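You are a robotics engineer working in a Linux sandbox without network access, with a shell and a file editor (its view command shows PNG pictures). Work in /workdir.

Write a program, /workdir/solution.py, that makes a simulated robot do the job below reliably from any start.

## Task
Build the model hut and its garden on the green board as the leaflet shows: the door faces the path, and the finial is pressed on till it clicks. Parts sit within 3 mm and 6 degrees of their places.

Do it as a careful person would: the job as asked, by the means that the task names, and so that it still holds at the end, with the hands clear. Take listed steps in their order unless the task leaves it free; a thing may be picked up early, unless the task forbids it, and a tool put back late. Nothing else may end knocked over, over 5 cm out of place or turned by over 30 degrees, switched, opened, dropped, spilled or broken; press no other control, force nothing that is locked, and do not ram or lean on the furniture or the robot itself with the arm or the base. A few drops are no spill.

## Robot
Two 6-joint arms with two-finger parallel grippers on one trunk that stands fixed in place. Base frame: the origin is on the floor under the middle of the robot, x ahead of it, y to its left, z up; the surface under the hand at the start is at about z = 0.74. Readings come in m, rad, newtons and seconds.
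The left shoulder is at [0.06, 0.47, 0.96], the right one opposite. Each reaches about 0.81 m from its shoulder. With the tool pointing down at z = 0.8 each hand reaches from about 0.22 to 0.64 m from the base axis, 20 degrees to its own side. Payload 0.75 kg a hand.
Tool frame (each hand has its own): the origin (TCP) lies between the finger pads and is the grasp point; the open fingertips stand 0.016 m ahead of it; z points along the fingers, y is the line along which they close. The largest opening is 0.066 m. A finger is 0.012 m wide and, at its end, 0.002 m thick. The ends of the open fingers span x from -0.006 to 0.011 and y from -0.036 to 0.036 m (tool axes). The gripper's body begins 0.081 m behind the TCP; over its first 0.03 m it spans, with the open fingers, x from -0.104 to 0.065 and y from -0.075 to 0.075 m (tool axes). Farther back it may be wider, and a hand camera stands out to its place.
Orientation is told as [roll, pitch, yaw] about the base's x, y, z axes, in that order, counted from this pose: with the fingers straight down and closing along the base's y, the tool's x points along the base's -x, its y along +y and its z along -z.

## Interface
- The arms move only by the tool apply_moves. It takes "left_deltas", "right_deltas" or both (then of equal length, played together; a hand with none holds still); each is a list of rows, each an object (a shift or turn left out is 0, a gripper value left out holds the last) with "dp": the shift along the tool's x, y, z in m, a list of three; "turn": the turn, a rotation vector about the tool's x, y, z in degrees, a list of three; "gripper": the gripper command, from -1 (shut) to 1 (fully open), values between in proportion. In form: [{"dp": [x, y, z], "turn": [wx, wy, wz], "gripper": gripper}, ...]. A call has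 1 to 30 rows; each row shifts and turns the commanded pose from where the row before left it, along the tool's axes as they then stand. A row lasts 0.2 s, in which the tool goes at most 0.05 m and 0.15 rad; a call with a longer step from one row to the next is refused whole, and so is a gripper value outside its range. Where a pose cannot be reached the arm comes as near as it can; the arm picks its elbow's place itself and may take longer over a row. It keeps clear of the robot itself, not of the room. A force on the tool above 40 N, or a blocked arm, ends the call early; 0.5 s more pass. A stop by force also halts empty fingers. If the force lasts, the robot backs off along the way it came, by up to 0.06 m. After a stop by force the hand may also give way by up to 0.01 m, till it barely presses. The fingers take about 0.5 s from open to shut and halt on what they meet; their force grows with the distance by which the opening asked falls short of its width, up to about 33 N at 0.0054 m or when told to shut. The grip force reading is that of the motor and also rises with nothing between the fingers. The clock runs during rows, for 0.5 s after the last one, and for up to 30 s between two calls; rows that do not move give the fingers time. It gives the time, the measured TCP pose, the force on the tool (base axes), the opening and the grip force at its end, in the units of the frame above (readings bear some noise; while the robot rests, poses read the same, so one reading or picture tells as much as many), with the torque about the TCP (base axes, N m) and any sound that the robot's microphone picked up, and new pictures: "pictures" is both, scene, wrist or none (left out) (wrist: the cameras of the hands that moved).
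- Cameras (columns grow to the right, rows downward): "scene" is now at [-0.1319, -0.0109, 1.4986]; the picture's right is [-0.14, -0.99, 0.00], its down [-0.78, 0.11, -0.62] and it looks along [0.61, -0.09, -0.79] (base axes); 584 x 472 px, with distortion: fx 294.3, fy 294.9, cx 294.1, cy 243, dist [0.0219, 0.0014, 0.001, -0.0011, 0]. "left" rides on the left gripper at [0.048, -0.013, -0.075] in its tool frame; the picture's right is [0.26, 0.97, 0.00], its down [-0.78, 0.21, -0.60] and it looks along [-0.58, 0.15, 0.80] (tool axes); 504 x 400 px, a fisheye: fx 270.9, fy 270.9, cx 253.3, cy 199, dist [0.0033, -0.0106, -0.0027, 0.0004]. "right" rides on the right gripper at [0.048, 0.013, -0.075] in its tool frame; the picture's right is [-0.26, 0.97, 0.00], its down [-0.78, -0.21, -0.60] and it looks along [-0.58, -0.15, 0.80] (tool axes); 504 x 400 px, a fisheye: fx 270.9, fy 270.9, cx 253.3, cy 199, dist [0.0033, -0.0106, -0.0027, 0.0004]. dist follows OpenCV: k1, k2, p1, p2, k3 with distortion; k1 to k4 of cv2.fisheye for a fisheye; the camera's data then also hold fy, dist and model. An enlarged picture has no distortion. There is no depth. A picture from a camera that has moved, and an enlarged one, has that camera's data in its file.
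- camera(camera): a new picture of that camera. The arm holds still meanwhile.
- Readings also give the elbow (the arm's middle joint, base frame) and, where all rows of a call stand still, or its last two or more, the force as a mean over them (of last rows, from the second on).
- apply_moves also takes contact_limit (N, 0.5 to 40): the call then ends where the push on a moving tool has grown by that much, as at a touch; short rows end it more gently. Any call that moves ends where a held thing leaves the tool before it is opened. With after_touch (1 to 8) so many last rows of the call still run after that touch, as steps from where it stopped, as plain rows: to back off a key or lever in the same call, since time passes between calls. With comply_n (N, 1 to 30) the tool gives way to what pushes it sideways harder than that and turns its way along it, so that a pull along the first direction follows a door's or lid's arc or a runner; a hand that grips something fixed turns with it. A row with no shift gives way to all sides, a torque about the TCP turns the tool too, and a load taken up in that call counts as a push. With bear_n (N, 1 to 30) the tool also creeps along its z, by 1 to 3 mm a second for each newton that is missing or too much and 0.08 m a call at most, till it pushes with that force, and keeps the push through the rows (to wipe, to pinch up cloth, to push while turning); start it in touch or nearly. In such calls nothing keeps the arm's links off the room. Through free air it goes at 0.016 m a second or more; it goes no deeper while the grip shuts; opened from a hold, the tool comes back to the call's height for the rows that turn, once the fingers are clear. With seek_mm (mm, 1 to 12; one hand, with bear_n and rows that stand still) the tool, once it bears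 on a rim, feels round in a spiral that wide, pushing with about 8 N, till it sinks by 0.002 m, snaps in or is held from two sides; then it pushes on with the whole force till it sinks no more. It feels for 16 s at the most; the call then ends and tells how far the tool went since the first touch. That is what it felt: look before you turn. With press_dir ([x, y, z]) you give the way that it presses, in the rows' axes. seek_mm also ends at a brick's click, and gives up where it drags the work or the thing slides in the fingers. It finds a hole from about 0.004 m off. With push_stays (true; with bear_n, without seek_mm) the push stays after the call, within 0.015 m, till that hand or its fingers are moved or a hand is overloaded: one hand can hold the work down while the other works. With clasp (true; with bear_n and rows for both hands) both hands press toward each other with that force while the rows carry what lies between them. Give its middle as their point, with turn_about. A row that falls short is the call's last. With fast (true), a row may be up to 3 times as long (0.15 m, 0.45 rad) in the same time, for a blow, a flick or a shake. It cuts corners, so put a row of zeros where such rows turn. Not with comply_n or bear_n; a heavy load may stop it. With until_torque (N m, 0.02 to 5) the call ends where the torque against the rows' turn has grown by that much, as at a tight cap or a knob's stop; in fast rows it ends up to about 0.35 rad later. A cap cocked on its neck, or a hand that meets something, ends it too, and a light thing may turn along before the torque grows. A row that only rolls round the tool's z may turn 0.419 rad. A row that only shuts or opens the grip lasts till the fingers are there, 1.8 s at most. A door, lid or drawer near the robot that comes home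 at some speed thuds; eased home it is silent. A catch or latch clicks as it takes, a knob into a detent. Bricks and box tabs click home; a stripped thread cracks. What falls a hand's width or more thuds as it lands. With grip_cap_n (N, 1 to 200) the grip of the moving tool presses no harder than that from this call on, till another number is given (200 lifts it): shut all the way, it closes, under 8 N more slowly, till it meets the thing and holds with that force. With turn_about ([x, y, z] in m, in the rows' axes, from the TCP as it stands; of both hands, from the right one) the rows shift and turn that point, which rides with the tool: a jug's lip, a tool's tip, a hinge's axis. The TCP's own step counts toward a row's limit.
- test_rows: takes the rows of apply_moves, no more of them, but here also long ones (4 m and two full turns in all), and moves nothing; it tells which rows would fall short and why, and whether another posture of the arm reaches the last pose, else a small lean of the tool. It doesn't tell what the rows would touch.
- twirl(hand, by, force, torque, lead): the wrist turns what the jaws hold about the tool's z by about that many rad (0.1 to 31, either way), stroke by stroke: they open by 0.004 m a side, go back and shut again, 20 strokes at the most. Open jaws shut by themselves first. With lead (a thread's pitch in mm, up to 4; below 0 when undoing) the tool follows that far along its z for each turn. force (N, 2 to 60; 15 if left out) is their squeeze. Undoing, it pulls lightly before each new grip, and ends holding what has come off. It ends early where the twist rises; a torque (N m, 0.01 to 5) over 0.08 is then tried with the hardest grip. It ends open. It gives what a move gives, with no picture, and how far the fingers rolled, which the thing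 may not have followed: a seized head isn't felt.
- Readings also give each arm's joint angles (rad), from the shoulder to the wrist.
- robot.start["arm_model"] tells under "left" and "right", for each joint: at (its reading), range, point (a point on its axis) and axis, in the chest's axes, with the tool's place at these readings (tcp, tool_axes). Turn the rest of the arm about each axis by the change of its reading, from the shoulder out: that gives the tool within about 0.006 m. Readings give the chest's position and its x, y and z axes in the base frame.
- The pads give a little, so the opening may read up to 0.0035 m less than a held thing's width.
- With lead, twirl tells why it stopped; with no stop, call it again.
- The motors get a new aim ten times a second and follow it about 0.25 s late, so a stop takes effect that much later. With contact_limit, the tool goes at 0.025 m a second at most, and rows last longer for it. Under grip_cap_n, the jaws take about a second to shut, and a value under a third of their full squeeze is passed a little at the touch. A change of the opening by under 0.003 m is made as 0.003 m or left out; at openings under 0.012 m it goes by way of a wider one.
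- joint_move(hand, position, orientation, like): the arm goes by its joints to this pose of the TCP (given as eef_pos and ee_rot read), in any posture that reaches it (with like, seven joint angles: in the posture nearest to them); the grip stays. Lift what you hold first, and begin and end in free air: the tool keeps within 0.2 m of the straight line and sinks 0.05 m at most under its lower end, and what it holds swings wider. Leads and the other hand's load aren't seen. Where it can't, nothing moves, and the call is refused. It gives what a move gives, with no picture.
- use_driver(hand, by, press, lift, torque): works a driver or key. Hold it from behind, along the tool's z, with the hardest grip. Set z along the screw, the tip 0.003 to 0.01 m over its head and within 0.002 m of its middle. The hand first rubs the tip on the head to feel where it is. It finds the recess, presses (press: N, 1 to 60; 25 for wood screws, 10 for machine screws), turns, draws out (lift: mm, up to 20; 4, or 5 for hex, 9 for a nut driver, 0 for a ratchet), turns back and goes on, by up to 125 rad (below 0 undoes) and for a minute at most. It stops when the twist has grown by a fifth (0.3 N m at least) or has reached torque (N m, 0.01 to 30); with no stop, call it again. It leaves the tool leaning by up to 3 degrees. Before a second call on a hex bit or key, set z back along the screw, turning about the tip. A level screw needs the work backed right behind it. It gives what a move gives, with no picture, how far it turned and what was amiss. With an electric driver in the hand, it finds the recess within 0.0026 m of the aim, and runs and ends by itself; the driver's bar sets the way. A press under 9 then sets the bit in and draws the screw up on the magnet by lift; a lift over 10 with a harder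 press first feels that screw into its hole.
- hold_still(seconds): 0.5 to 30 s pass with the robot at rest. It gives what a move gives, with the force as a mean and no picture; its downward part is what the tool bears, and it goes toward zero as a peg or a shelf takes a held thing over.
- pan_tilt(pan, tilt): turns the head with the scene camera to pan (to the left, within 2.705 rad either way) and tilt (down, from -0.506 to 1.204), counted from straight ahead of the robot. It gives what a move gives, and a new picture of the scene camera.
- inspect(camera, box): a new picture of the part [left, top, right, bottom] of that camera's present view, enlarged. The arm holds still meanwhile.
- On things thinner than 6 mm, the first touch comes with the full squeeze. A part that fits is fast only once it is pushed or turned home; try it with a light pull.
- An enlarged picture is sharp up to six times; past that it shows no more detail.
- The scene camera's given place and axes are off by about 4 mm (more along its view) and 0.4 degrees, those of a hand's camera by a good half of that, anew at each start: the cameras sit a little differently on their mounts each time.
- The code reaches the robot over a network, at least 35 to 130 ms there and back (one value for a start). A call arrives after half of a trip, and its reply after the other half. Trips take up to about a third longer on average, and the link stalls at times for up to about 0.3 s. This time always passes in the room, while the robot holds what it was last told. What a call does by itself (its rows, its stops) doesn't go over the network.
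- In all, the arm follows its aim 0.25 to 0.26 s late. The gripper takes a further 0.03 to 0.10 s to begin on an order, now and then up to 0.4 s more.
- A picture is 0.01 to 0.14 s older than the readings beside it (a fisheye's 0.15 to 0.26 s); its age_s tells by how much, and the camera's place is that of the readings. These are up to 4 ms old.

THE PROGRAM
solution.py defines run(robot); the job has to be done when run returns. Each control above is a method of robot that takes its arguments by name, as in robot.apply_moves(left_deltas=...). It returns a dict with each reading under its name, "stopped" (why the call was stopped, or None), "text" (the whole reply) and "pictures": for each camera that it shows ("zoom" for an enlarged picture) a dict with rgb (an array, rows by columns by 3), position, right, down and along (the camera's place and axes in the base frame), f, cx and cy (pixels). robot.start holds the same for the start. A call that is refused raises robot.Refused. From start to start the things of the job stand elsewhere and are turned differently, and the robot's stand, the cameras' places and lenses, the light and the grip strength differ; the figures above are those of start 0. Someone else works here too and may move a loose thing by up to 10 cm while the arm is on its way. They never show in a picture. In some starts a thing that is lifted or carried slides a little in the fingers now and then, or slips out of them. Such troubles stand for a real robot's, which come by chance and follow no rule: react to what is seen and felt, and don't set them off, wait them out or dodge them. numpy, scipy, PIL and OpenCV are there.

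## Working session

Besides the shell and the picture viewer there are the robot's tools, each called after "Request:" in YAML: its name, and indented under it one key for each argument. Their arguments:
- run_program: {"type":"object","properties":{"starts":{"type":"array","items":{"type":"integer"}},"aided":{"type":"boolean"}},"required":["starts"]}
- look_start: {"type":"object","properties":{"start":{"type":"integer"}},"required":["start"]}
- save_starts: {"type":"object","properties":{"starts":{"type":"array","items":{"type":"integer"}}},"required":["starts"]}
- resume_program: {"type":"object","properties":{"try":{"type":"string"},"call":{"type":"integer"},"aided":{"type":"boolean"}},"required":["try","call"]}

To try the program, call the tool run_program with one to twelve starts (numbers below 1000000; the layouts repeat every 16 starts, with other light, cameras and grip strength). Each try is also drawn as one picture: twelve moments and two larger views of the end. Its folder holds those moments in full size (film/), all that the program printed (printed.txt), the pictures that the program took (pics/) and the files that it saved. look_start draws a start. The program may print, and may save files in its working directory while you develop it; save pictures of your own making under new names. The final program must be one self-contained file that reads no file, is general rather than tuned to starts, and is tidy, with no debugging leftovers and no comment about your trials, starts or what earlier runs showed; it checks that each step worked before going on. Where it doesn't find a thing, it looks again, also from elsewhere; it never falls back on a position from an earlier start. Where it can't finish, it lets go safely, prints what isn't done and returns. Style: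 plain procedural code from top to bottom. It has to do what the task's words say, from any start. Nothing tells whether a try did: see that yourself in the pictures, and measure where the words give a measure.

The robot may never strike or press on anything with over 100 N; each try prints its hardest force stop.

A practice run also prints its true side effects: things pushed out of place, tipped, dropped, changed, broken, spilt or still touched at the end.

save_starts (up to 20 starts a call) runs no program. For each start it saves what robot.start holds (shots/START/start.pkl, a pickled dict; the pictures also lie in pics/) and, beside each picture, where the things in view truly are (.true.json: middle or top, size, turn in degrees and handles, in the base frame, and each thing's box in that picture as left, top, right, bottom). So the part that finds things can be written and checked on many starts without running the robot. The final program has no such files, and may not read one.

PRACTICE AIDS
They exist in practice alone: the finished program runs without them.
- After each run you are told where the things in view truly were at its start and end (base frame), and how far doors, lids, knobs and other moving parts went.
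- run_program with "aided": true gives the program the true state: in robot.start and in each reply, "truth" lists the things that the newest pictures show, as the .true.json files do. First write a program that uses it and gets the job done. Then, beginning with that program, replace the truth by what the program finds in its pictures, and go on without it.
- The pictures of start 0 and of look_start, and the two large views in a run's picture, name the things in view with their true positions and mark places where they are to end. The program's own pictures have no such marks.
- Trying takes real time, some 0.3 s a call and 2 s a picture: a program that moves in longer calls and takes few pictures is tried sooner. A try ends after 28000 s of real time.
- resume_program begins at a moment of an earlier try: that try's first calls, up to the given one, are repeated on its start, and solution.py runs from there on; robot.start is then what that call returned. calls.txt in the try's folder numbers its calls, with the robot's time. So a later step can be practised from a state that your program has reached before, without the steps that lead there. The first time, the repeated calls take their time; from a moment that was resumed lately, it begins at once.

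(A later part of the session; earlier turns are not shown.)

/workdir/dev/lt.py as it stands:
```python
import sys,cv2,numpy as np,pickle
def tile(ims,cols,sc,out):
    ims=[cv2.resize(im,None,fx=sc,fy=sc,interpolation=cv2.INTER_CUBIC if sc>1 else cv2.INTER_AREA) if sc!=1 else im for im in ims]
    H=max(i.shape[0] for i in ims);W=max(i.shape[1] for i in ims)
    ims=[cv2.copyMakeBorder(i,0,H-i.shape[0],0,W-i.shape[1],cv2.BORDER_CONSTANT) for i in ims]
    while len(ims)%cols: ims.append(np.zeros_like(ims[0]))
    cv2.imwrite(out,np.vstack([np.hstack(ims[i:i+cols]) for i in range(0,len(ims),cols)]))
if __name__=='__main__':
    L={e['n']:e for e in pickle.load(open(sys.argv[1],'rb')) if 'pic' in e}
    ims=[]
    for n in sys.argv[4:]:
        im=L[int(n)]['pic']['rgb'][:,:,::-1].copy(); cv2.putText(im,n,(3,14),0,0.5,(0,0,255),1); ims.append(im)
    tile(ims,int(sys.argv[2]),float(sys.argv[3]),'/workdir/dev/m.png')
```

```bash
cd /workdir; cat src/i_recover.py src/z_run.py
```

```text
# ---------------------------------------------------------------- when something isn't where it should be

def confirm(world, camera, thing):
    """Tells whether a camera sees a thing about where it is believed to be."""
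    set_found(world, thing, False)
    start = remember(world)
    shaken(world, thing, 2.5, 1.5)
    view = take(world, camera, middle_of(thing), thing['reach'] + 0.02)
    set_found(world, thing, fit(world, [view], known(world) + family(world, thing), [thing], 0.6))
    if not thing['found']:
        recall(world, start)
    return thing['found']


def seek(world, thing):
    """Finds a thing again: first around where it was, with the scene camera and with a hand's, then all over."""
    centre, stances = middle_of(thing) * (1, 1, 0) + UP * (TABLE_Z + 0.02), turns_of(thing)
    arm = min(world['arms'], key=lambda arm: length(centre - arm['shoulder']))
    for roll in (None, 0, 120, -120):
        if roll is None or peer(world, arm, centre, roll, 0, 0.17):
            camera = world['head'] if roll is None else arm['camera']
            if confirm(world, camera, thing) or find(world, camera, thing, stances, centre, 0.12):
                return True
    park(world, arm)
    spots = [np.array([x, y, centre[2]]) for x in (0.25, 0.45, 0.65) for y in np.arange(-0.6, 0.61, 0.2)]
    spots.sort(key=lambda spot: length(spot - centre))
    return any(find(world, world['head'], thing, stances, spot, 0.15) for spot in spots)


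def rests_on(upper, lower):
    way = (upper['home'] - lower['home'])[:3, 3]
    return length(way[:2]) < 60 * MM and way[2] > 12 * MM


def look_over(world, step):
    """Looks at a built-in part from close by, at its broad side if a hand gets there; tells whether it is seen."""
    part = step['part']
    arms = sorted(world['arms'], key=lambda arm: length(middle_of(part) - arm['shoulder']))
    for arm, side in product(arms, (90, -90, 0)):
        away = np.arctan2(*(middle_of(part) - arm['shoulder'])[1::-1])
        if peer(world, arm, middle_of(part), wrapped(away - heading(home_of(step)) - side * DEG) / DEG, 0, 0.17):
            seat(world, step, part)
            if look_at(world, arm, part, world['board']):
                return True
    return False


def review(world):
    """Checks the board and all that is built on it, from close by where in doubt and at the end.
    A part that is not in its seat any more counts as still to do."""
    for arm in world['arms']:
        park(world, arm)
    board, built = world['board'], [step for step in world['steps'] if step['part'] is not None]
    for step in built:
        seat(world, step, step['part'])
    if not seek(world, board):
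        return
    halves = [take(world, world['head'], carry(placed(board), (x, 0, 0.07)), 0.12) for x in (-0.05, 0.07)]
    fit(world, halves, known(world))
    exposed = [step for k, step in enumerate(built) if not any(rests_on(later, step) for later in built[k + 1:])]
    doubtful = [step for step in exposed
                if len(built) == len(world['steps']) or not seated(step, step['part']) or step['part']['share'] < 0.45]
    for step in doubtful:
        seen = look_over(world, step)
        if seen and step['name'] == 'finial':
            centre_roofs(world, step)
        elif not (seen and seated(step, step['part'])):
            part, step['part'] = step['part'], None
            for arm in world['arms']:
                park(world, arm)
            seek(world, part)


def withdraw(world, arm):
    """Takes a hand away after a failure. A part that has slipped out of it is taken to lie below."""
    part = arm['holds']
    if part is not None and not holding(arm):
        T = pose(placed(part)[:3, 3] * (1, 1, 0) + UP * TABLE_Z, rot_z(heading(placed(part))))
        put(world, part, None, shifted(T, UP * floor_at(world, T[None, :3, 3])[0]), RESTING)
        part['found'], part['sunk'], arm['holds'] = False, 0.0, None
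    if arm['holds'] is None:
        set_grip(world, arm, opening_for(arm['width']))
    heights = placed(arm['hand'])[2, 3] + np.array([0.01, 0.02, 0.04, 0.07])
    follow(world, arm, [raised(arm, arm['q'], height) for height in heights], 15.0)
    park(world, arm)


def lay_down(world, arm):
    """Lowers the held part, whichever way up it is, onto the clearest spot within easy reach, and lets go."""
    options = []
    for x, y in np.mgrid[0.3:0.5:0.03, -0.45:0.46:0.03].reshape(2, -1).T:
        T = pose((x, y, 0), pointing(np.arctan2(*((x, y) - arm['shoulder'][:2])[::-1]), 10 * DEG, 0))
        lowest = min(carry(T @ at, piece['skin'])[:, 2].min() for piece, at in carried(arm))
        T[2, 3] = TABLE_Z + floor_at(world, T[None, :3, 3])[0] + 0.02 - lowest
        if leeway(arm, T) > 0.05 and x > min(tray_fronts(world)) + 0.06:
            options.append((clearance(carried(arm), [T], obstacles(world, arm)), T))
    T = max(options, key=lambda option: option[0])[1]
    travel(world, arm, T)
    glide(world, arm, T, np.zeros(3), -0.02, 3.0)
    set_grip(world, arm, opening_for(arm['width']))
    withdraw(world, arm)


def set_aside(world, arm):
    """Stands the held part where it was packed or on a free spot, so that the hand is empty."""
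    part = arm['holds']
    stands = [part['packed']] + [stand_at(world, part, T) for T in islice(free_spots(world, part), 0, 400, 10)]
    for step in islice((step for step in stands if spin_for(world, arm, step) is not None), 3):
        if place(world, arm, step):
            return
        withdraw(world, arm)
        if arm['holds'] is None:
            return
    lay_down(world, arm)


# ---------------------------------------------------------------- the job

def next_step(world):
    return next((step for step in world['steps'] if step['part'] is None), None)


def next_part(world, name):
    """A part of this kind that isn't built in yet; one that is already out of its tray comes first."""
    used = [step['part'] for step in world['steps']]
    parts = [part for part in without(world['parts'], *used) if part['name'] == name]
    parts.sort(key=lambda part: (not part['found'], any(part['parent'] is tray for tray in world['trays'])))
    for part in parts:
        if part['found'] or seek(world, part):
            return part
    return None


def bring(world, step):
    """Moves a part of the step's kind to its seat or, if no hand can do that well, to a spot where it is taken anew."""
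    part = next_part(world, step['name'])
    if part is None:
        return False
    target = step
    bound = HARDEST * (1 + 2 * step['failures'])
    cost, arm, grip, width = plan(world, part, placed(part), seat_of(step), step['depth'], bound)
    if cost > EASY:
        gain = 3.0 if part['parent'] is world['board'] else 0.5
        spot, first = plan_via(world, part, seat_of(step), step['depth'], cost - gain)
        if spot is not None:
            target, (cost, arm, grip, width) = stand_at(world, part, spot), first
    if arm is None:
        return False
    done = grasp(world, arm, part, grip, width) and lift(world, arm) and place(world, arm, target)
    for again in (True, False):
        if not done:
            withdraw(world, arm)
            review(world)
            done = again and holding(arm) and next_step(world) is step and place(world, arm, target)
        if done or arm['holds'] is None:
            break
    if done:
        target['part'] = part
        return True
    if arm['holds'] is not None:
        set_aside(world, arm)
        park(world, arm)
    seek(world, part)
    return False


def build(world):
    """Does the leaflet's steps in their order, as far as they can be done."""
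    board, judged = world['board'], np.eye(4)
    while board['found']:
        if next_step(world) is None:
            push_back(world)
            review(world)
        step = next_step(world)
        if step is None or step['failures'] >= 6:
            return
        if astray(board, judged) > 0.025:
            draw_near(world)
            judged = placed(board)
            continue
        step['failures'] += 0.5 if bring(world, step) else 1
        if step['name'] == 'finial' and step['part'] is not None:
            for _ in range(4):
                if 'snap' not in world['sounds']:
                    press(world, step)
                    centre_roofs(world, step)


def run(robot):
    world = make_world(robot)
    world['steps'] = make_steps(world)
    for arm in world['arms']:
        park(world, arm)
    if survey(world):
        for arm in world['arms'][::-1]:
            calibrate(world, arm)
        build(world)
    for arm in world['arms']:
        park(world, arm)
    missing = [step['name'] for step in world['steps'] if step['part'] is None or not seated(step, step['part'])]
    if 'snap' not in world['sounds']:
        missing.append('click of the finial')
    print('Not done: ' + ', '.join(missing) if missing else 'The hut and its garden are built.')
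```

```bash
cd /workdir; R=runs/042_start2074; sed -n '868,945p' $R/calls.txt | cut -c1-210; cat dev/v.py | head -30; cat dev/hooks.py | head -120
```

```text
868 1269.3 s apply_moves
869 1269.4 s camera
870 1269.5 s inspect
871 1269.5 s inspect
872 1280.6 s apply_moves
873 1282.4 s apply_moves
874 1288.8 s apply_moves
875 1292.8 s apply_moves
876 1292.8 s camera
877 1292.9 s inspect
878 1293.0 s inspect
879 1296.9 s apply_moves
880 1299.1 s apply_moves
881 1299.1 s camera
882 1299.2 s inspect
883 1299.4 s inspect
884 1301.5 s apply_moves
885 1303.0 s apply_moves
886 1304.6 s apply_moves
887 1306.2 s apply_moves
888 1307.8 s apply_moves
889 1309.5 s apply_moves
890 1311.3 s apply_moves
891 1312.9 s apply_moves
892 1314.5 s apply_moves
893 1316.7 s apply_moves
894 1316.7 s camera
895 1316.8 s inspect
896 1316.9 s inspect
897 1320.3 s apply_moves
898 1322.7 s apply_moves
899 1325.5 s apply_moves
900 1331.8 s apply_moves
901 1331.8 s inspect
902 1332.3 s inspect
903 1332.4 s inspect
904 1332.9 s inspect
905 1343.9 s apply_moves
906 1350.3 s apply_moves
907 1353.1 s apply_moves
908 1353.2 s camera
909 1353.2 s inspect
910 1353.3 s inspect
911 1357.0 s apply_moves
912 1359.4 s apply_moves
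913 1359.5 s camera
914 1359.6 s inspect
915 1359.7 s inspect
916 1361.8 s apply_moves
917 1363.6 s apply_moves
918 1365.2 s apply_moves
919 1366.8 s apply_moves
920 1368.4 s apply_moves
921 1370.1 s apply_moves
922 1371.9 s apply_moves
923 1373.5 s apply_moves
924 1375.5 s apply_moves
925 1375.5 s camera
926 1375.6 s inspect
927 1375.7 s inspect
928 1379.1 s apply_moves
929 1381.0 s apply_moves
930 1384.0 s apply_moves
931 1390.0 s apply_moves
932 1390.1 s inspect
933 1390.5 s inspect
934 1390.6 s inspect
935 1391.2 s inspect
936 1391.5 s inspect
937 1391.7 s inspect
938 1392.0 s inspect
939 1396.3 s apply_moves
940 1396.4 s inspect
941 1396.8 s inspect
942 1396.9 s inspect
943 1397.1 s inspect
944 1397.3 s inspect
945 1397.6 s inspect
import sys,glob,cv2,os
sys.path.insert(0,'/workdir/dev')
from lt import tile
if os.path.exists('/workdir/dev/m.png'): os.remove('/workdir/dev/m.png')
d=sorted(glob.glob('/workdir/runs/'+sys.argv[1]+'*'))[-1]
fs=[f for n in sys.argv[4:] for f in sorted(glob.glob(d+'/f%03d_%s.jpg'%(int(n.split('.')[0]),n.split('.')[1] if '.' in n else '*')))]
tile([cv2.imread(f) for f in fs],int(sys.argv[2]),float(sys.argv[3]),'/workdir/dev/m.png')


# ======== dev hooks
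import pickle, time, traceback, os
np.set_printoptions(linewidth=200,suppress=True,precision=2)
def fmt(v,p=1): return '['+' '.join(('%.'+str(p)+'f')%x for x in np.ravel(v))+']'
def sd(T):
    s=step_of(T); return fmt(s[:3]*1e3)+fmt(s[3:]/DEG)
DBG={'n':0,'log':open('log.txt','w'),'t':0,'calls':0,'steps':[]}
def log(*a): print('%d c%d t%.0f'%(DBG['n'],DBG['calls'],DBG['t']),*a,file=DBG['log'],flush=True)
def overlay(view,groups,sc=1.0,label=''):
    im=np.clip(view['rgb'][:,:,::-1],0,255).astype(np.uint8).copy()
    cs,_=cv2.findContours(view['hidden'].copy(),cv2.RETR_LIST,cv2.CHAIN_APPROX_SIMPLE)
    cv2.drawContours(im,cs,-1,(255,128,0),1)
    for e in groups:
        if e['view'] is not view or not len(e['owner']): continue
        sp=pixels(view,edge_places(e)); like=e.get('like',np.ones(len(sp)))*(np.abs(e.get('miss',0))<0.9*e['grain'])
        for p,l,c in zip(sp,like,e['coloured']):
            cv2.circle(im,tuple((p*16).astype(int)),13,((255,0,0) if c else (255,255,0)) if l>0.2 else ((0,0,255) if c else (255,0,255)),-1,cv2.LINE_AA,4)
    cv2.putText(im,label,(3,16),0,0.55,(0,0,255),2)
    return im
_all_edges=all_edges
def all_edges(*a):
    DBG['groups']=_all_edges(*a); return DBG['groups']
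_fit=fit
def fit(world,views,things,needed=(),least=0.5,**k):
    t=time.process_time(); before=[placed(x) for x in needed]
    r=world.pop('robot'); keep=pickle.dumps((world,[{**v,'rgb':v['rgb'].astype(np.uint8),'log':None,'blurred':{}} for v in views],things,needed,least)); world['robot']=r
    ok=_fit(world,views,things,needed,least,**k)
    if (not ok or any(x['share']<0.6 for x in needed)) and DBG.setdefault('kept',0)<6: DBG['kept']+=1; open('k%03d.pkl'%(DBG['n']+1),'wb').write(keep)
    pass; DBG['n']+=1; t=time.process_time()-t
    for i,v in enumerate(views): cv2.imwrite('f%03d_%d.jpg'%(DBG['n'],i),overlay(v,DBG['groups'],1,'%d %s'%(DBG['n'],ok)),[1,88])
    log('fit',[v['camera']['parent']['name'][0] for v in views],ok,'%.1fs'%t,' '.join('%s %.2f/%d %s'%(x['name'],x['share'],x['count'],sd(inverse(b)@placed(x))) for x,b in zip(needed,before)),'|',*['%s=%.2f/%d'%(x['name'][:8],x['share'],x['count']) for x in known(world) if x['count']>=15 and x['share']<0.35])
    return ok
class Spy:
    def __init__(s,robot): s.r=robot; s.start=robot.start; s.Refused=robot.Refused
    def __getattr__(s,name):
        def f(**k):
            r=getattr(s.r,name)(**k); DBG['rows']=k; DBG['calls']+=1; DBG['t']=r.get('t',DBG['t'])
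            odd=[l for l in r['text'].split('\n') if l and not any(l.startswith(x) for x in('left_','right_','chest','head','t:','left joints allow','right joints allow'))] if name=='apply_moves' else []
            if r.get('stopped') or odd: log('REPLY',r.get('stopped'),odd,[(k,r[k]) for k in r if not k.startswith(('left','right','chest','head','t','pict','stopped'))])
            print(DBG['calls'],name,r['text'],file=DBG.setdefault('texts',open('texts.txt','a')),flush=True)
            if 'truth' in r: DBG['truth']=r['truth']
            return r
        return f
_creep=creep
def creep(world,arm,shift,point,*a,**k):
    T=placed(arm['hand']); q=arm['q']; shift=np.array(shift); lead=arm['lead']
    r=_creep(world,arm,shift,point,*a,**k)
    moved=-error_of(arm,T,point)
    log('  cr',fmt(shift*1e3),a,k or '','left',fmt((shift-moved[:3])*1e3),'sl',fmt((arm['lead']-friction_of(arm,q)[0])/friction_of(arm,q)[1]),'w%.1f'%arm['opening'])
    DBG['steps'].append((arm['name'],arm['holds'] and arm['holds']['name'],q,lead,arm['q'],arm['lead'],shift,moved,DBG['rows']))
    return r
def traced(name,before=None,after=None):
    f=globals()[name]
    def g(*a,**k):
        log('>',name,before(*a,**k) if before else '')
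        r=f(*a,**k)
        log('<',name,r if not isinstance(r,float) else '%.4f'%r,after(*a,**k) if after else '')
        return r
    globals()[name]=g
er=lambda arm,goal,point=np.zeros(3): (lambda e:fmt(-e[:3]*1e3)+fmt(-e[3:]/DEG))(error_of(arm,goal,point))
traced('grasp',lambda w,arm,part,grip,width:'%s %s tilt %.0f'%(arm['name'],part['name'],np.arcsin(grip[2,0])/DEG),lambda w,arm,part,grip,width:'w%.1f %s'%(arm['opening'],sd(part['T']@grip)))
traced('lift')
traced('sink',lambda w,arm,goal,home,foot,d:er(arm,goal,foot),lambda w,arm,goal,home,foot,d:er(arm,goal,foot))
offs=lambda w,*a:' '.join('%.1f'%(miss_of(s,s['part'])[0]/MM) for s in w['steps'][8:12] if s['part'])
traced('press',offs,lambda w,s:offs(w)+' '+w['sounds'])
traced('centre_roofs',None,offs)
traced('review',None,lambda w:[s['name'] for s in w['steps'] if s['part'] is None][:2])
traced('seek',lambda w,t:t['name']+fmt(placed(t)[:3,3]*1e3,0),lambda w,t:t['name']+sd(placed(t)))
traced('set_aside'); traced('has_slid'); traced('lay_down'); traced('look_over',lambda w,s:s['name'],lambda w,s:fmt(np.array(miss_of(s,s['part']))/(MM,MM,DEG)))
bp=lambda w,*a:sd(placed(w['board']))
traced('draw_near',bp,bp); traced('push_back',bp,bp); traced('slide',lambda w,arm,grip,goal:arm['name']+sd(goal),lambda w,arm,grip,goal:bp(w))
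traced('withdraw')
traced('line_up',lambda w,arm,goal,ab:er(arm,goal),lambda w,arm,goal,ab:er(arm,goal))
def _pl(w,arm,step): DBG['part']=arm['holds']; return step['name']+('' if step['depth'] else ' via')
traced('place',_pl,lambda w,arm,step:fmt(np.array(miss_of(step,DBG['part']))/(MM,MM,DEG)))
def state(world):
    for arm in world['arms']:
        s=lambda x:np.sqrt(np.diag(world['cover'])[x['slot']])*1e3
        log(arm['name'],'dq',fmt(arm['offsets']*1e3,0),'+-',fmt(s(arm),0),'cam',sd(inverse(arm['camera']['given'])@arm['camera']['T']),'+-',fmt(s(arm['camera'])[:3]),'wob',sd(arm['hand']['T']))
    log('head',sd(inverse(world['head']['given'])@world['head']['T']),'board',sd(placed(world['board'])),'rack',sd(placed(world['trays'][0])),sd(placed(world['trays'][1])))
def dump(world,name='world.pkl'):
    r=world.pop('robot'); pickle.dump(world,open(name,'wb')); world['robot']=r
def raw(world,cam,point=None,radius=None,tag=''):
    v=take(world,cam,point,radius); DBG['n']+=1
    cv2.imwrite('f%03d_0.jpg'%DBG['n'],cv2.putText(v['rgb'][:,:,::-1].astype(np.uint8).copy(),'%d %s'%(DBG['n'],tag),(3,16),0,0.55,(0,0,255),2),[1,92]); log('raw',tag)
    return v
def resume(robot,path):
    world=pickle.load(open(path,'rb')); world['robot']=Spy(robot); return world
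_bring=bring
def bring(world,step):
    dump(world,'w%d.pkl'%DBG['calls']); log('DUMP',step['name']); DBG['world']=world
    t=time.process_time(); r=_bring(world,step)
    if not r: log('!FAIL')
    return r
_pb=push_back
def push_back(world):
    if world['drawn']: dump(world,'w%d.pkl'%DBG['calls']); log('DUMP push')
    _pb(world)
_run=run
def run(robot):
    try: _run(Spy(robot))
    except Exception: print(traceback.format_exc()[-700:])
    log('END',*['%s%s'%(x['name'][:2],fmt(np.array(miss_of(x,x['part']))/(MM,MM,DEG))) for x in DBG.get('world',{'steps':[]})['steps'] if x['part']]); pickle.dump(DBG['steps'],open('steps.pkl','wb'))
```

```bash
cd /workdir; R=runs/042_start2074; awk '$1>=160 && $1<=182' $R/log.txt | cut -c1-260
```

```text
160 c871 t1269 fit ['r', 'r', 's'] True 0.9s wide crown 0.74/232 [0.1 1.6 -0.2][0.1 -0.2 -0.2] board 0.84/908 [0.0 -0.0 0.0][-0.0 0.0 -0.0] |
161 c871 t1269 fit ['r', 'r', 's'] True 0.9s wide crown 0.73/234 [0.1 1.5 -0.1][0.1 -0.3 3.0] board 0.84/911 [0.0 -0.0 0.0][-0.0 0.0 -0.0] |
161 c871 t1269 < place True [1.5 -0.0 0.0]
161 c871 t1269 DUMP wide crown
161 c871 t1269 > grasp left wide crown tilt -36
162 c878 t1293 fit ['l', 'l', 's'] True 0.8s wide crown 0.74/212 [0.3 0.2 -0.3][0.1 0.0 0.1] | leaflet=0.15/57
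163 c878 t1293 fit ['l', 'l', 's'] True 0.7s wide crown 0.76/212 [0.8 0.2 -1.0][0.2 -0.3 0.1] | leaflet=0.22/57
164 c878 t1293 fit ['l', 'l', 's'] True 0.7s wide crown 0.75/205 [0.8 0.2 -1.1][0.1 -0.3 0.1] | leaflet=0.22/57
164 c878 t1293 > line_up [-0.7 4.6 32.9][1.4 0.2 -0.4]
164 c880 t1299 < line_up True [-0.4 0.6 12.9][-0.1 0.2 -0.2]
165 c883 t1299 fit ['l', 'l', 's'] True 0.5s wide crown 0.79/213 [-0.0 -0.0 -0.1][-0.0 0.0 -0.0] | leaflet=0.22/71
165 c884 t1302   cr [-0.5 0.1 -5.0] ()  left [0.7 -1.4 3.1] sl [-0.6 0.9 0.6 1.4 -0.7 0.4] w65.4
165 c885 t1303   cr [0.7 -1.4 -5.0] ()  left [-0.1 0.7 -0.6] sl [0.1 0.9 -0.8 0.2 0.6 0.4] w65.4
165 c886 t1305   cr [-0.1 0.7 -1.0] ()  left [-0.2 -0.4 -1.0] sl [-0.1 0.5 -0.4 -1.3 1.0 -0.2] w65.4
165 c887 t1306   cr [-0.2 -0.4 -1.0] ()  left [0.3 -0.2 -0.9] sl [-0.7 0.6 0.6 0.6 -0.9 -0.1] w65.4
165 c888 t1308   cr [0.3 -0.2 -0.9] ()  left [0.6 0.6 -0.2] sl [-0.4 0.9 0.9 1.3 -1.0 0.4] w65.4
165 c889 t1310 < grasp True w53.2 [-0.5 0.0 0.2][-0.0 -0.2 0.0]
165 c889 t1310 > lift 
165 c890 t1311   cr [0.0 0.0 5.0] ()  left [-0.2 0.6 0.4] sl [0.0 0.8 -1.2 -1.7 0.9 -1.0] w53.2
165 c891 t1313   cr [-0.2 0.6 2.4] ()  left [1.1 -0.5 1.6] sl [0.4 0.0 -1.2 -1.5 0.9 -0.5] w53.2
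165 c892 t1314   cr [1.1 -0.5 1.6] ()  left [1.3 0.9 1.3] sl [0.8 0.1 0.3 0.6 -0.9 0.3] w53.2
166 c896 t1317 fit ['l', 'l', 's'] True 0.8s wide crown 0.82/171 [0.1 0.1 -0.4][0.1 -0.3 0.0] | leaflet=0.27/67
166 c896 t1317 < lift True 
166 c896 t1317 > place wide crown
166 c897 t1320 REPLY stopped in row 4 (left hand): the held thing left the tool; the commanded pose is now the measured one ['stopped in row 4 (left hand): the held thing left the tool; the commanded pose is now the measured one'] []
166 c897 t1320 < place False [225.1 114.0 2.5]
166 c897 t1320 > withdraw 
166 c900 t1332 < withdraw None 
166 c900 t1332 > review 
166 c900 t1332 > seek board[457 6 740]
167 c901 t1332 fit ['s'] True 0.4s board 0.91/427 [0.1 0.0 -0.0][0.0 0.0 0.1] | leaflet=0.16/42
167 c901 t1332 < seek True board[457.4 5.9 739.8][0.0 -0.1 4.7]
168 c903 t1332 fit ['s', 's'] True 0.5s  | leaflet=0.27/89
168 c903 t1332 < review None ['wide crown', 'small crown']
168 c903 t1332 > seek wide crown[361 -68 760]
169 c904 t1332 fit ['s'] True 0.3s wide crown 0.83/51 [-4.7 4.8 -0.0][-0.0 -0.0 -0.0] |
169 c904 t1332 < seek True wide crown[356.2 -63.5 760.0][-0.0 -0.0 0.3]
169 c904 t1332 !FAIL
169 c904 t1332 DUMP wide crown
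169 c904 t1332 > grasp left wide crown tilt -36
170 c910 t1353 fit ['l', 'l', 's'] True 0.7s wide crown 0.74/216 [-0.6 0.1 -0.0][0.0 0.0 0.1] | leaflet=0.13/62
171 c910 t1353 fit ['l', 'l', 's'] True 0.7s wide crown 0.75/217 [0.4 0.3 -0.9][0.2 -0.3 0.0] | leaflet=0.21/62
172 c910 t1353 fit ['l', 'l', 's'] True 0.7s wide crown 0.77/219 [0.5 0.3 -1.0][0.1 -0.4 0.2] | leaflet=0.23/62
172 c910 t1353 > line_up [1.0 3.6 33.1][1.6 0.1 -0.3]
172 c912 t1359 < line_up True [-0.4 -0.9 14.6][0.1 0.1 -0.1]
173 c915 t1359 fit ['l', 'l', 's'] True 0.6s wide crown 0.77/219 [0.1 -0.0 -0.0][0.0 0.0 -0.0] | leaflet=0.18/78
173 c916 t1362   cr [-0.4 1.5 -5.0] ()  left [1.3 -2.3 4.1] sl [0.0 0.0 1.1 1.5 -1.0 0.7] w66.1
173 c917 t1364   cr [1.3 -2.3 -5.0] ()  left [-0.2 1.7 -1.1] sl [0.3 1.0 -1.1 0.3 -0.3 0.0] w66.1
173 c918 t1365   cr [-0.2 1.7 -2.1] ()  left [-1.2 0.6 -2.6] sl [0.3 -0.1 -0.2 -1.0 1.0 -0.6] w66.1
173 c919 t1367   cr [-1.2 0.6 -2.6] ()  left [-0.9 -0.9 -2.2] sl [-0.1 -0.8 1.0 -1.1 0.9 -0.9] w66.1
173 c920 t1368   cr [-0.9 -0.9 -2.2] ()  left [1.5 0.0 -0.6] sl [-0.7 0.1 0.9 1.4 -0.9 0.6] w66.1
173 c921 t1370 < grasp True w53.2 [-1.1 0.0 1.5][-0.0 -0.2 0.0]
173 c921 t1370 > lift 
173 c922 t1372   cr [0.0 0.0 5.0] ()  left [0.2 -0.2 0.6] sl [-0.3 -0.3 -1.2 -0.9 1.0 -0.1] w53.2
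173 c923 t1374   cr [0.2 -0.2 2.6] ()  left [-0.0 1.0 -1.1] sl [-1.0 -0.5 -0.8 -0.9 0.9 0.1] w53.2
174 c927 t1376 fit ['l', 'l', 's'] True 0.6s wide crown 0.87/174 [0.1 0.2 -0.7][0.1 -0.0 -0.0] | leaflet=0.27/67
174 c927 t1376 < lift True 
174 c927 t1376 > place wide crown
174 c928 t1379 REPLY stopped in row 5 (left hand): the held thing left the tool; the commanded pose is now the measured one ['stopped in row 5 (left hand): the held thing left the tool; the commanded pose is now the measured one'] []
174 c928 t1379 < place False [231.0 144.4 3.2]
174 c928 t1379 > withdraw 
174 c931 t1390 < withdraw None 
174 c931 t1390 > review 
174 c931 t1390 > seek board[457 6 740]
175 c932 t1390 fit ['s'] True 0.4s board 0.91/426 [-0.0 -0.1 0.0][0.0 0.0 0.0] | leaflet=0.15/41
175 c932 t1390 < seek True board[457.5 5.8 739.9][0.0 -0.1 4.7]
176 c934 t1390 fit ['s', 's'] True 0.5s  | leaflet=0.29/89
176 c934 t1390 < review None ['wide crown', 'small crown']
176 c934 t1390 > seek wide crown[360 -77 760]
177 c935 t1390 fit ['s'] False 0.3s wide crown 0.14/50 [0.0 0.0 0.0][0.0 0.0 0.0] |
178 c937 t1390 fit ['s'] False 0.3s wide crown 0.40/35 [0.0 0.0 0.0][0.0 0.0 0.0] |
179 c938 t1390 fit ['s'] False 0.3s wide crown 0.40/35 [0.0 0.0 0.0][0.0 0.0 0.0] |
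180 c940 t1396 fit ['r'] False 0.3s wide crown 0.03/157 [0.0 0.0 0.0][0.0 0.0 0.0] |
181 c942 t1396 fit ['r'] False 0.1s wide crown 0.32/107 [0.0 0.0 0.0][0.0 0.0 0.0] |
182 c943 t1396 fit ['r'] False 0.1s wide crown 0.30/34 [0.0 0.0 0.0][0.0 0.0 0.0] |
```

```bash
cd /workdir; python3 dev/v.py 042_start2074 4 0.75 163.0 163.1 164.0 164.1 171.1 172.0 172.1 179.0 180.0 183.0 186.0 189.0
```

```text
(no output)
```

View /workdir/dev/m.png

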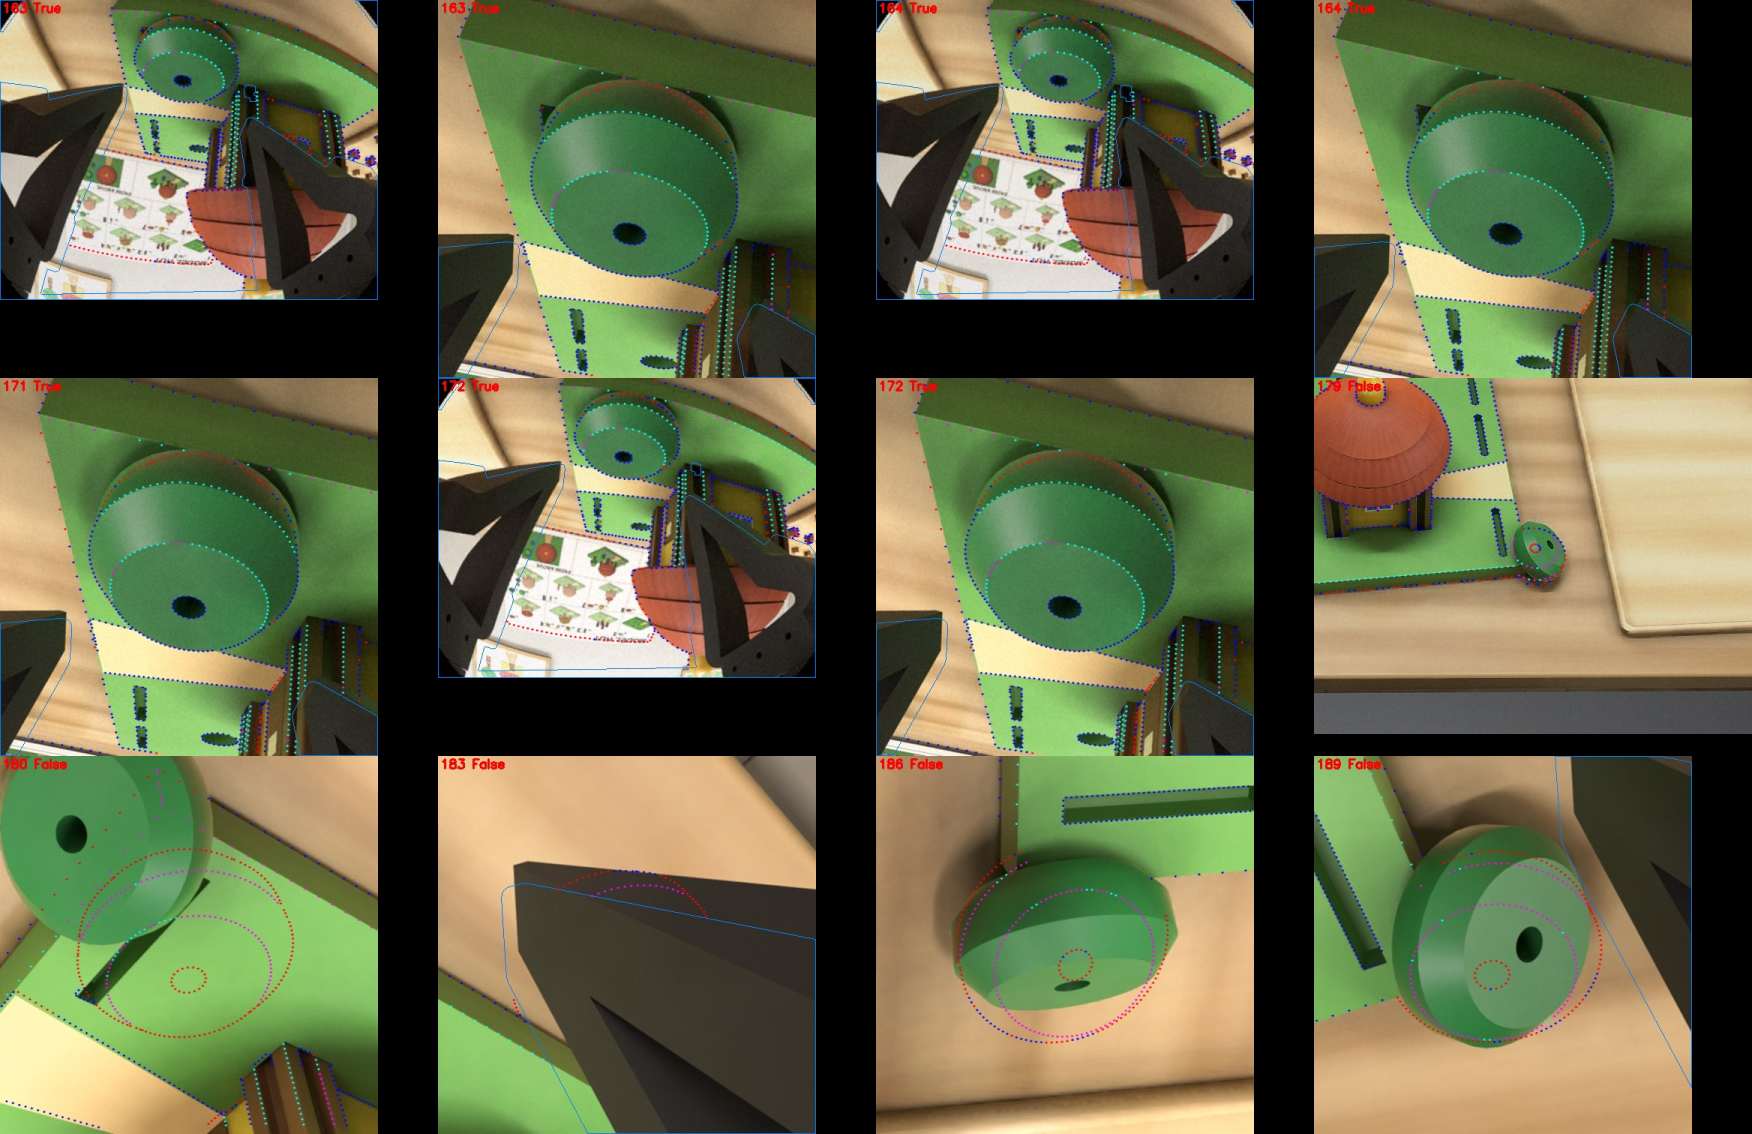

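```bash
cd /workdir; for f in runs/0{29,30,31,39,41,42}_*/log.txt; do [ -f $f ] && awk -v f=$f '/> grasp/{g=$6" "$7" "$8" "$9" "$10} /REPLY stopped.*held thing left/{print f, $2, g}' $f; done | sed 's/runs.//; s/.log.txt//' | cut -c1-100
```

```text
029_start78 c715 left finial tilt -12 
029_start80 c812 left finial tilt -24 
029_start81 c723 left finial tilt -12 
029_start82 c584 right medium roof tilt -36
029_start82 c752 left finial tilt -12 
029_start83 c725 left finial tilt -24 
029_start84 c723 left finial tilt -12 
029_start85 c735 left finial tilt -18 
029_start87 c756 left finial tilt -18 
029_start89 c815 left finial tilt -24 
029_start90 c769 left finial tilt -12 
030_start1096 c725 left finial tilt -6 
030_start1097 c821 left finial tilt -24 
030_start1098 c764 left finial tilt -12 
030_start1099 c719 left finial tilt -18 
030_start1100 c826 left finial tilt -12 
030_start1101 c826 left finial tilt -24 
030_start1102 c625 right small roof tilt -30
030_start1102 c758 left finial tilt -12 
030_start111 c813 left finial tilt -12 
030_start91 c738 left finial tilt -18 
030_start92 c523 right large roof tilt -12
030_start92 c778 left finial tilt -12 
030_start93 c817 left finial tilt -24 
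030_start94 c725 left finial tilt -12 
031_start2000 c865 left finial tilt -24 
031_start2001 c751 left finial tilt -12 
031_start2002 c738 left finial tilt -12 
031_start2003 c724 left finial tilt -18 
031_start2004 c737 left finial tilt -12 
031_start2005 c707 left finial tilt -18 
031_start2006 c808 left finial tilt -24 
031_start2009 c814 left finial tilt -24 
031_start2010 c736 left finial tilt -12 
031_start2015 c630 left medium roof tilt -42
031_start2015 c799 left finial tilt -6 
039_start2016 c833 left finial tilt -24 
039_start2017 c781 left finial tilt -12 
039_start2018 c709 left finial tilt -12 
039_start2023 c762 left finial tilt -18 
039_start2025 c806 left finial tilt -24 
039_start2026 c761 left finial tilt -12 
039_start2027 c708 left finial tilt -18 
039_start2028 c839 left finial tilt -12 
039_start2029 c832 left finial tilt -24 
039_start2029 c903 right wide crown tilt -12
039_start2030 c565 right medium roof tilt -30
039_start2030 c734 left finial tilt -12 
041_start2048 c842 left finial tilt -24 
041_start2049 c703 left finial tilt -12 
041_start2051 c756 left finial tilt -18 
041_start2052 c711 left finial tilt -12 
041_start2053 c726 left finial tilt -18 
041_start2055 c775 left finial tilt -18 
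041_start2056 c727 left finial tilt -6 
041_start2057 c828 left finial tilt -24 
041_start2061 c743 right small roof tilt -12
041_start2061 c883 left finial tilt -24 
041_start2061 c957 right wide crown tilt -12
041_start2063 c778 left finial tilt -6 
042_start2065 c704 left finial tilt -12 
042_start2067 c695 left finial tilt -18 
042_start2071 c740 left finial tilt -18 
042_start2072 c714 left finial tilt -6 
042_start2074 c722 left finial tilt -12 
042_start2074 c897 left wide crown tilt -36
042_start2074 c928 left wide crown tilt -36
042_start2079 c752 left finial tilt -6 
042_start2095 c762 left finial tilt -6 
```

```bash
cd /workdir; cat src/e_find.py src/g_plan.py
```

```text
# ---------------------------------------------------------------- finding things

RESTING = doubt((0.2, 0.2, 0.1), (0.05, 0.05, 0.1))


def add_thing(world, name, form, parent=None, T=None, spread=RESTING):
    thing = track(world, body(name, form, T, parent), spread)
    thing.update(found=False, share=0.0, count=0)
    world['things'].append(thing)
    return thing


def make_world(robot):
    world = {'robot': robot, 'cover': np.zeros((0, 0)), 'tracked': [], 'things': [], 'sounds': '', 'drawn': False}
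    world['arms'] = [make_arm(world, side, robot.start) for side in SIDES]
    world['head'] = track(world, body('scene'), doubt((3, 3, 6), 0.4))
    world['board'] = add_thing(world, 'board', shape(board_solids(), block(260, 200, LAWN)))
    world['leaflet'] = add_thing(world, 'leaflet', shape(leaflet_solids()))
    world['trays'] = [add_thing(world, 'rack', tray_shape(rack_solids())),
                      add_thing(world, 'tray', tray_shape(stand_solids()))]
    loose = doubt((0.6, 0.6, 0.1), 0.3)
    world['parts'] = [add_thing(world, name, SHAPES[name], tray, pose(np.array([x, y, TRAY_FLOOR]) * MM), loose)
                      for tray, packed in zip(world['trays'], (RACK, TRAY)) for name, x, y in packed]
    for part in world['parts']:
        part['sunk'] = 0.0 if part['name'] in ROUND and part['name'] != 'trunk' else 0.013
        part['packed'] = make_step(part['name'], part['parent'], part['T'], part['sunk'])
    return world


def family(world, thing):
    return [other for other in world['things'] if rides_on(other, thing)]


def set_found(world, thing, found):
    for other in family(world, thing):
        other['found'] = found


def turns_of(thing):
    """The ways in which a thing may stand upright on the table."""
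    period = SYMMETRY.get(thing['name'], 2 * np.pi)
    count = max(1, int(np.ceil(period * min(thing['reach'], 0.1) / 0.013)))
    return [pose((0, 0, TABLE_Z), rot_z(period * k / count)) for k in range(count)]


def floor_at(world, places):
    """How far above the table the surface lies at these places: a tray's floor or the lawn."""
    rise = np.zeros(len(places))
    for thing, height in zip(world['trays'] + [world['board']], (TRAY_FLOOR, TRAY_FLOOR, LAWN)):
        if thing['found']:
            over = np.all(np.abs(carry(inverse(placed(thing)), places)[:, :2]) < thing['skin'][:, :2].max(0), -1)
            rise[over] = height * MM
    return rise


def has_room(world, thing, T):
    """Tells whether a thing can be at a pose, given where the others are."""
    for other in without(known(world), *family(world, thing)):
        at = inverse(placed(other)) @ T
        if gap_between(thing, other, at, 0) < -8 * MM or distance_to(other['bulk'], carry(at, [thing['middle']])) < MM:
            return False
    return True


def scan(world, view, thing, stances, centre, radius):
    """Slides a thing over a disc of the table in each stance; gives its likeliest poses, the best first."""
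    pixel = length(centre - placed(view['camera'])[:3, 3]) / view['focal'][0]
    step = max(1.8 * pixel, min(thing['reach'], 0.15) / 14)
    grid = np.mgrid[-radius:radius:step, -radius:radius:step, 0:1].reshape(3, -1).T
    grid = grid[length(grid) < radius] + centre * (1, 1, 0)
    grid[:, 2] = floor_at(world, grid)
    grid = grid[np.all(np.abs(pixels(view, grid + TABLE_Z * UP) / view['size'] - 0.5) < 0.5, -1)]
    seen_at = on_level(view, view['centre'], TABLE_Z) * (1, 1, 0)
    clear = {**view, 'hidden': 0 * view['hidden']}
    guesses = []
    for stance in stances:
        thing['parent'], thing['T'] = None, shifted(stance, seen_at)
        edges = expected_edges(clear, family(world, thing), spacing=4.0)
        order = np.random.default_rng(1).permutation(np.flatnonzero(edges['coloured']))
        points, places = edge_places(edges) - seen_at, grid
        for count, finer in ((24, 3), (120, 1)):
            pick = order[:count]
            if len(pick) < 6 or len(places) == 0:
                break
            spots = pixels(view, places[:, None] + points[pick])
            width = max(1.5, step / pixel * finer / 3)
            score = agreement(view, spots, edges['across'][pick], edges['change'][pick], width).mean(1)
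            best = np.argsort(-score)[:40]
            if finer == 1:
                guesses += [(score[k], shifted(stance, places[k])) for k in best]
            places = (places[best, None] + np.mgrid[-1:2, -1:2, 0:1].reshape(3, -1).T * step / finer).reshape(-1, 3)
    poses = []
    for _, T in sorted(guesses, key=lambda guess: -guess[0])[:400]:
        new = all(length((T - other)[:3, 3]) > 3 * step or length(vector_of(T[:3, :3].T @ other[:3, :3])) > 0.6
                  for other in poses)
        if new and len(poses) < 4 and has_room(world, thing, T):
            poses.append(T)
    return poses


def find(world, camera, thing, stances, centre, radius, least=0.55):
    """Seeks a thing around a spot. Each likely pose is checked in an enlarged picture, and the best is kept."""
    set_found(world, thing, False)
    attach(world, thing, None)
    start = remember(world)
    best = least, start
    overview = take(world, camera, centre, radius + min(thing['reach'], 0.05))
    for T in scan(world, overview, thing, stances, centre, radius):
        recall(world, start)
        put(world, thing, None, T, adjoint(pose(turn=T[:3, :3].T)) @ doubt((4, 4, 0.2), (0.05, 0.05, 3)))
        view = take(world, camera, middle_of(thing), thing['reach'] + 0.02)
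        seen = fit(world, [view], known(world) + family(world, thing), [thing], best[0])
        if seen and has_room(world, thing, placed(thing)):
            best = thing['share'], remember(world)
            if best[0] > 0.8:
                break
    recall(world, best[1])
    set_found(world, thing, best[1] is not start)
    return thing['found']


# ---------------------------------------------------------------- choosing a grip

# For each kind of part: the heading of the line along which the fingers close, the width there,
# the height at which the fingers cross the part's axis, and the lowest height that they reach.
GRIPS = {'post': [(90, 20, 66, 53)], 'plain wall': [(90, 6, 63, 55.5)],
         'door wall': [(90, 6, 63, 55.5), (270, 6, 63, 55.5)], 'window wall': [(90, 6, 63, 55.5), (270, 6, 63, 55.5)],
         'fence': [(90, 6, 31, 20), (0, 52, 31, 20)], 'barrel': [(0, 26, 32, 20)], 'finial': [(0, 24, 8.5, 3)],
         'large roof': [(0, 28, 36, 29.8)], 'medium roof': [(0, 28, 28, 22)], 'small roof': [(0, 14, 34, 28)],
         'trunk': [(0, 16, 45, 33)], 'wide crown': [(0, 56, 12, 4)], 'small crown': [(0, 40, 10, 3)]}
HOVER = 0.035
EASY, HARDEST = 2.5, 20.0  # costs of a plan


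def grips_of(name):
    """The poses of a hand that holds such a part, in the part's frame, with the width held and a cost."""
    for across, width, cross, low in GRIPS[name]:
        for tilt in np.radians(np.arange(-60, 61, 6)):
            beyond = min((cross + 2 * abs(np.sin(tilt)) - low - 5 * abs(np.sin(tilt))) / np.cos(tilt), 16.0)
            turn = pointing((across - 90) * DEG, tilt, 0)
            middle = UP * (low + 5 * abs(np.sin(tilt)) + beyond * np.cos(tilt))
            yield pose((middle + turn[:, 2] * (beyond - FINGERTIP)) * MM, turn), width, ((tilt - 0.15) / 0.7) ** 2


def alike(name, T):
    """All poses in which a part looks the same as at T."""
    period = SYMMETRY.get(name, 2 * np.pi) or np.pi / 12
    return [T @ pose(turn=rot_z(a)) for a in np.arange(0, 2 * np.pi - 0.01, period)]


def opening_for(width):
    return min(width + 16, FULL_OPENING)


def reach_cost(arm, T, rise):
    room = min(leeway(arm, T), leeway(arm, shifted(T, UP * rise)) + 0.02)
    return np.inf if room < -0.012 else (0.05 / max(room, 0.005)) ** 2 + 0.15 * joints_for(arm, T)[3] ** 2


def room_cost(world, arm, part, at, T, opening, fixed):
    """What it costs that the hand at T comes near other things, or hides the part at its pose from the scene camera."""
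    palm, *fingers = hand_pieces(arm, opening)
    poses = [shifted(T, UP * rise) for rise in (0, 0.015, 0.035)]
    gap = min(0.35 * clearance([palm, forearm_piece(arm, T)], poses, fixed + [(part, inverse(at))], 0.035) - 0.0005,
              clearance(fingers, poses, fixed, 0.012))
    if gap < 0.0003:
        return np.inf
    eye = placed(world['head'])[:3, 3]
    points = carry(at, part['skin'][::1 + len(part['skin']) // 40])
    far = cast([body('piece', piece, T @ offset) for piece, offset in [palm] + fingers], eye, unit(points - eye))[0]
    return (0.003 / gap) ** 2 + 0.8 * np.mean(far < length(points - eye))


def best_end(world, arm, part, options, grip, opening, fixed, bound=np.inf):
    """The cheapest of a part's poses [(cost of reach, pose), ...] for a hand that holds it so."""
    best = bound, None
    for cost, at in options:
        if cost < best[0]:
            cost += room_cost(world, arm, part, at, at @ grip, opening, fixed)
            best = (cost, at) if cost < best[0] else best
    return best if best[1] is not None else (np.inf, None)


def ranked(arm, name, T, grip, rise):
    return sorted([(reach_cost(arm, at @ grip, rise), at) for at in alike(name, T)], key=lambda option: option[0])


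def plan(world, part, start, goal, depth, bound=HARDEST):
    """The best way to take a part from one pose to another: (cost, arm, the hand's pose in the part's frame, width)."""
    drafts = []
    fixed = [(thing, inverse(placed(thing))) for thing in without(known(world), part)]
    for arm in world['arms']:
        for grip, width, cost in grips_of(part['name']):
            goals = ranked(arm, part['name'], goal, grip, depth + 0.02)
            if goals[0][0] < np.inf:
                starts = ranked(arm, part['name'], start, grip, HOVER)
                drafts.append((cost + starts[0][0] + goals[0][0], cost, arm, grip, width, starts, goals))
    best = bound, None, None, None
    for least, cost, arm, grip, width, starts, goals in sorted(drafts, key=lambda draft: draft[0]):
        if least < best[0]:
            cost += best_end(world, arm, part, goals, grip, opening_for(width), fixed, best[0] - cost - starts[0][0])[0]
            if cost < np.inf:
                first, at = best_end(world, arm, part, starts, grip, opening_for(width), fixed, best[0] - cost)
                best = best if at is None else (cost + first, arm, inverse(start) @ at @ grip, width)
    return best


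def firm_lawn(board):
    """A map of the lawn, a pixel for each mm, that is set where there is no hole or edge nearby."""
    lawn = np.ones((201, 261), np.uint8)
    for hole in [solid for solid in board['solids'] if solid['stuff'] == 'hole']:
        cv2.fillConvexPoly(lawn, cv2.convexHull(np.int32(skin_of([hole])[:, :2] / MM + (130.5, 100.5))), 0)
    return cv2.erode(lawn, np.ones((11, 11)), borderValue=0)


def tray_fronts(world):
    """How near each tray comes to the robot; so far there is table for certain."""
    return [carry(placed(tray), tray['skin'])[:, 0].min() for tray in world['trays']]


def free_spots(world, part):
    """The poses in which a part can stand free: on the lawn, in a tray or on the table between the trays.
    Those that both arms reach best come first."""
    board, lawn = world['board'], firm_lawn(world['board'])
    foot = part['skin'][part['skin'][:, 2] < part['skin'][:, 2].min() + 0.5 * MM] * (1, 1, 0)
    spread = foot @ np.array([rot_z(a)[:, 0] for a in np.arange(12) * np.pi / 6]).T
    front = min(tray_fronts(world))
    period = SYMMETRY.get(part['name'], 2 * np.pi)
    spots = []
    for x, y in np.mgrid[front:0.6:0.012, -0.204:0.21:0.012].reshape(2, -1).T:
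        floor = floor_at(world, np.array([(x, y, TABLE_Z)]))[0]
        for turn in np.arange(0, period - 0.01, np.pi / 6) if period else [0.0]:
            T = pose((x, y, TABLE_Z), rot_z(turn))
            sole = carry(inverse(placed(board)) @ T, foot)[:, :2]
            firm = sample(lawn, sole / MM + (130, 100)) > 0
            if np.all(spread[firm].max(0, initial=0) > np.minimum(0.9 * spread.max(0), 0.013)):
                spots.append((board, shifted(T, UP * LAWN * MM)))
            elif x > front + part['reach'] and floor < LAWN * MM:
                spots.append((None, shifted(T, UP * floor)))
    spots.sort(key=lambda spot: max(length(spot[1][:3, 3] - arm['shoulder']) for arm in world['arms']))
    for base, T in spots:
        others = [(thing, inverse(placed(thing))) for thing in without(known(world), part, base)]
        if clearance([(part, np.eye(4))], [shifted(T, UP * 0.016)], others, 0.015) > 0.012:
            yield T


def plan_via(world, part, goal, depth, bound):
    """A spot where a part is left to be taken anew, by the other hand as a rule, and the plan to bring it there."""
    best, tried = (bound, None, None), []
    for T in free_spots(world, part):
        if all(length((T - other)[:2, 3]) > 0.035 or abs(wrapped(heading(T) - heading(other))) > 0.4
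               for other in tried):
            tried.append(T)
            second = plan(world, part, T, goal, depth, best[0] - 0.3)
            first = plan(world, part, placed(part), T, 0.0, best[0] - second[0]) if second[1] else second
            if first[1] is not None:
                best = first[0] + second[0], T, first
            if len(tried) >= (12 if best[1] is not None and best[0] < 2 * EASY else 40):
                break
    return best[1:]


def make_step(name, base, T, depth):
    """A kind of part, what it is set on, its pose there and how deep it goes in.
    Its home is where it belongs on the board or tray, wherever the parts under it have got to."""
    return {'name': name, 'base': base, 'T': T, 'home': T, 'depth': depth, 'part': None, 'guides': [], 'failures': 0,
            'view': max(0.75 * SHAPES[name]['reach'] + 0.015, 0.035)}


def stand_at(world, part, T):
    return make_step(part['name'], world['board'], inverse(placed(world['board'])) @ T, 0.0)


def make_steps(world):
    """The leaflet's steps in their order."""
    x, y = HUT
    steps = [('post', 'board', (a, b, 10), 0, 10) for a, b in POST_HOLES]
    steps += [('door wall', 'board', (x, y - 38, LAWN), 0, 70), ('window wall', 'board', (x + 38, y, LAWN), 90, 70),
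              ('window wall', 'board', (x - 38, y, LAWN), -90, 70), ('plain wall', 'board', (x, y + 38, LAWN), 180, 70),
              ('large roof', 'board', (x, y, 82), 0, 8), ('medium roof', 'large roof', (0, 0, 28), 0, 14),
              ('small roof', 'medium roof', (0, 0, 20), 0, 14), ('finial', 'small roof', (0, 0, 24.3), 0, 13.5),
              ('trunk', 'board', (*TREE_HOLE, 10), 0, 10), ('wide crown', 'trunk', (0, 0, 55), 0, 40),
              ('small crown', 'trunk', (0, 0, 79), 0, 16)]
    steps += [('fence', 'board', (a, b, 10), 0, 10) for a, b in FENCE_SLOTS]
    steps += [('barrel', 'board', (*BARREL_HOLE, 10), 0, 10)]
    named = {thing['name']: thing for thing in world['things']}
    steps = [make_step(name, named[base], pose(np.array(spot) * MM, rot_z(turn * DEG)), depth * MM)
             for name, base, spot, turn, depth in steps]
    for step in steps[4:9]:
        step['guides'] = [post for post in steps[:4] if length((post['T'] - step['T'])[:2, 3]) < 60 * MM]
    for step, below in product(steps, steps):
        if step['base']['name'] == below['name']:
            step['home'] = below['home'] @ step['T']
    return steps


def seat_of(step):
    return placed(step['base']) @ step['T']


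def home_of(step):
    return placed(root_of(step['base'])) @ step['home']
```

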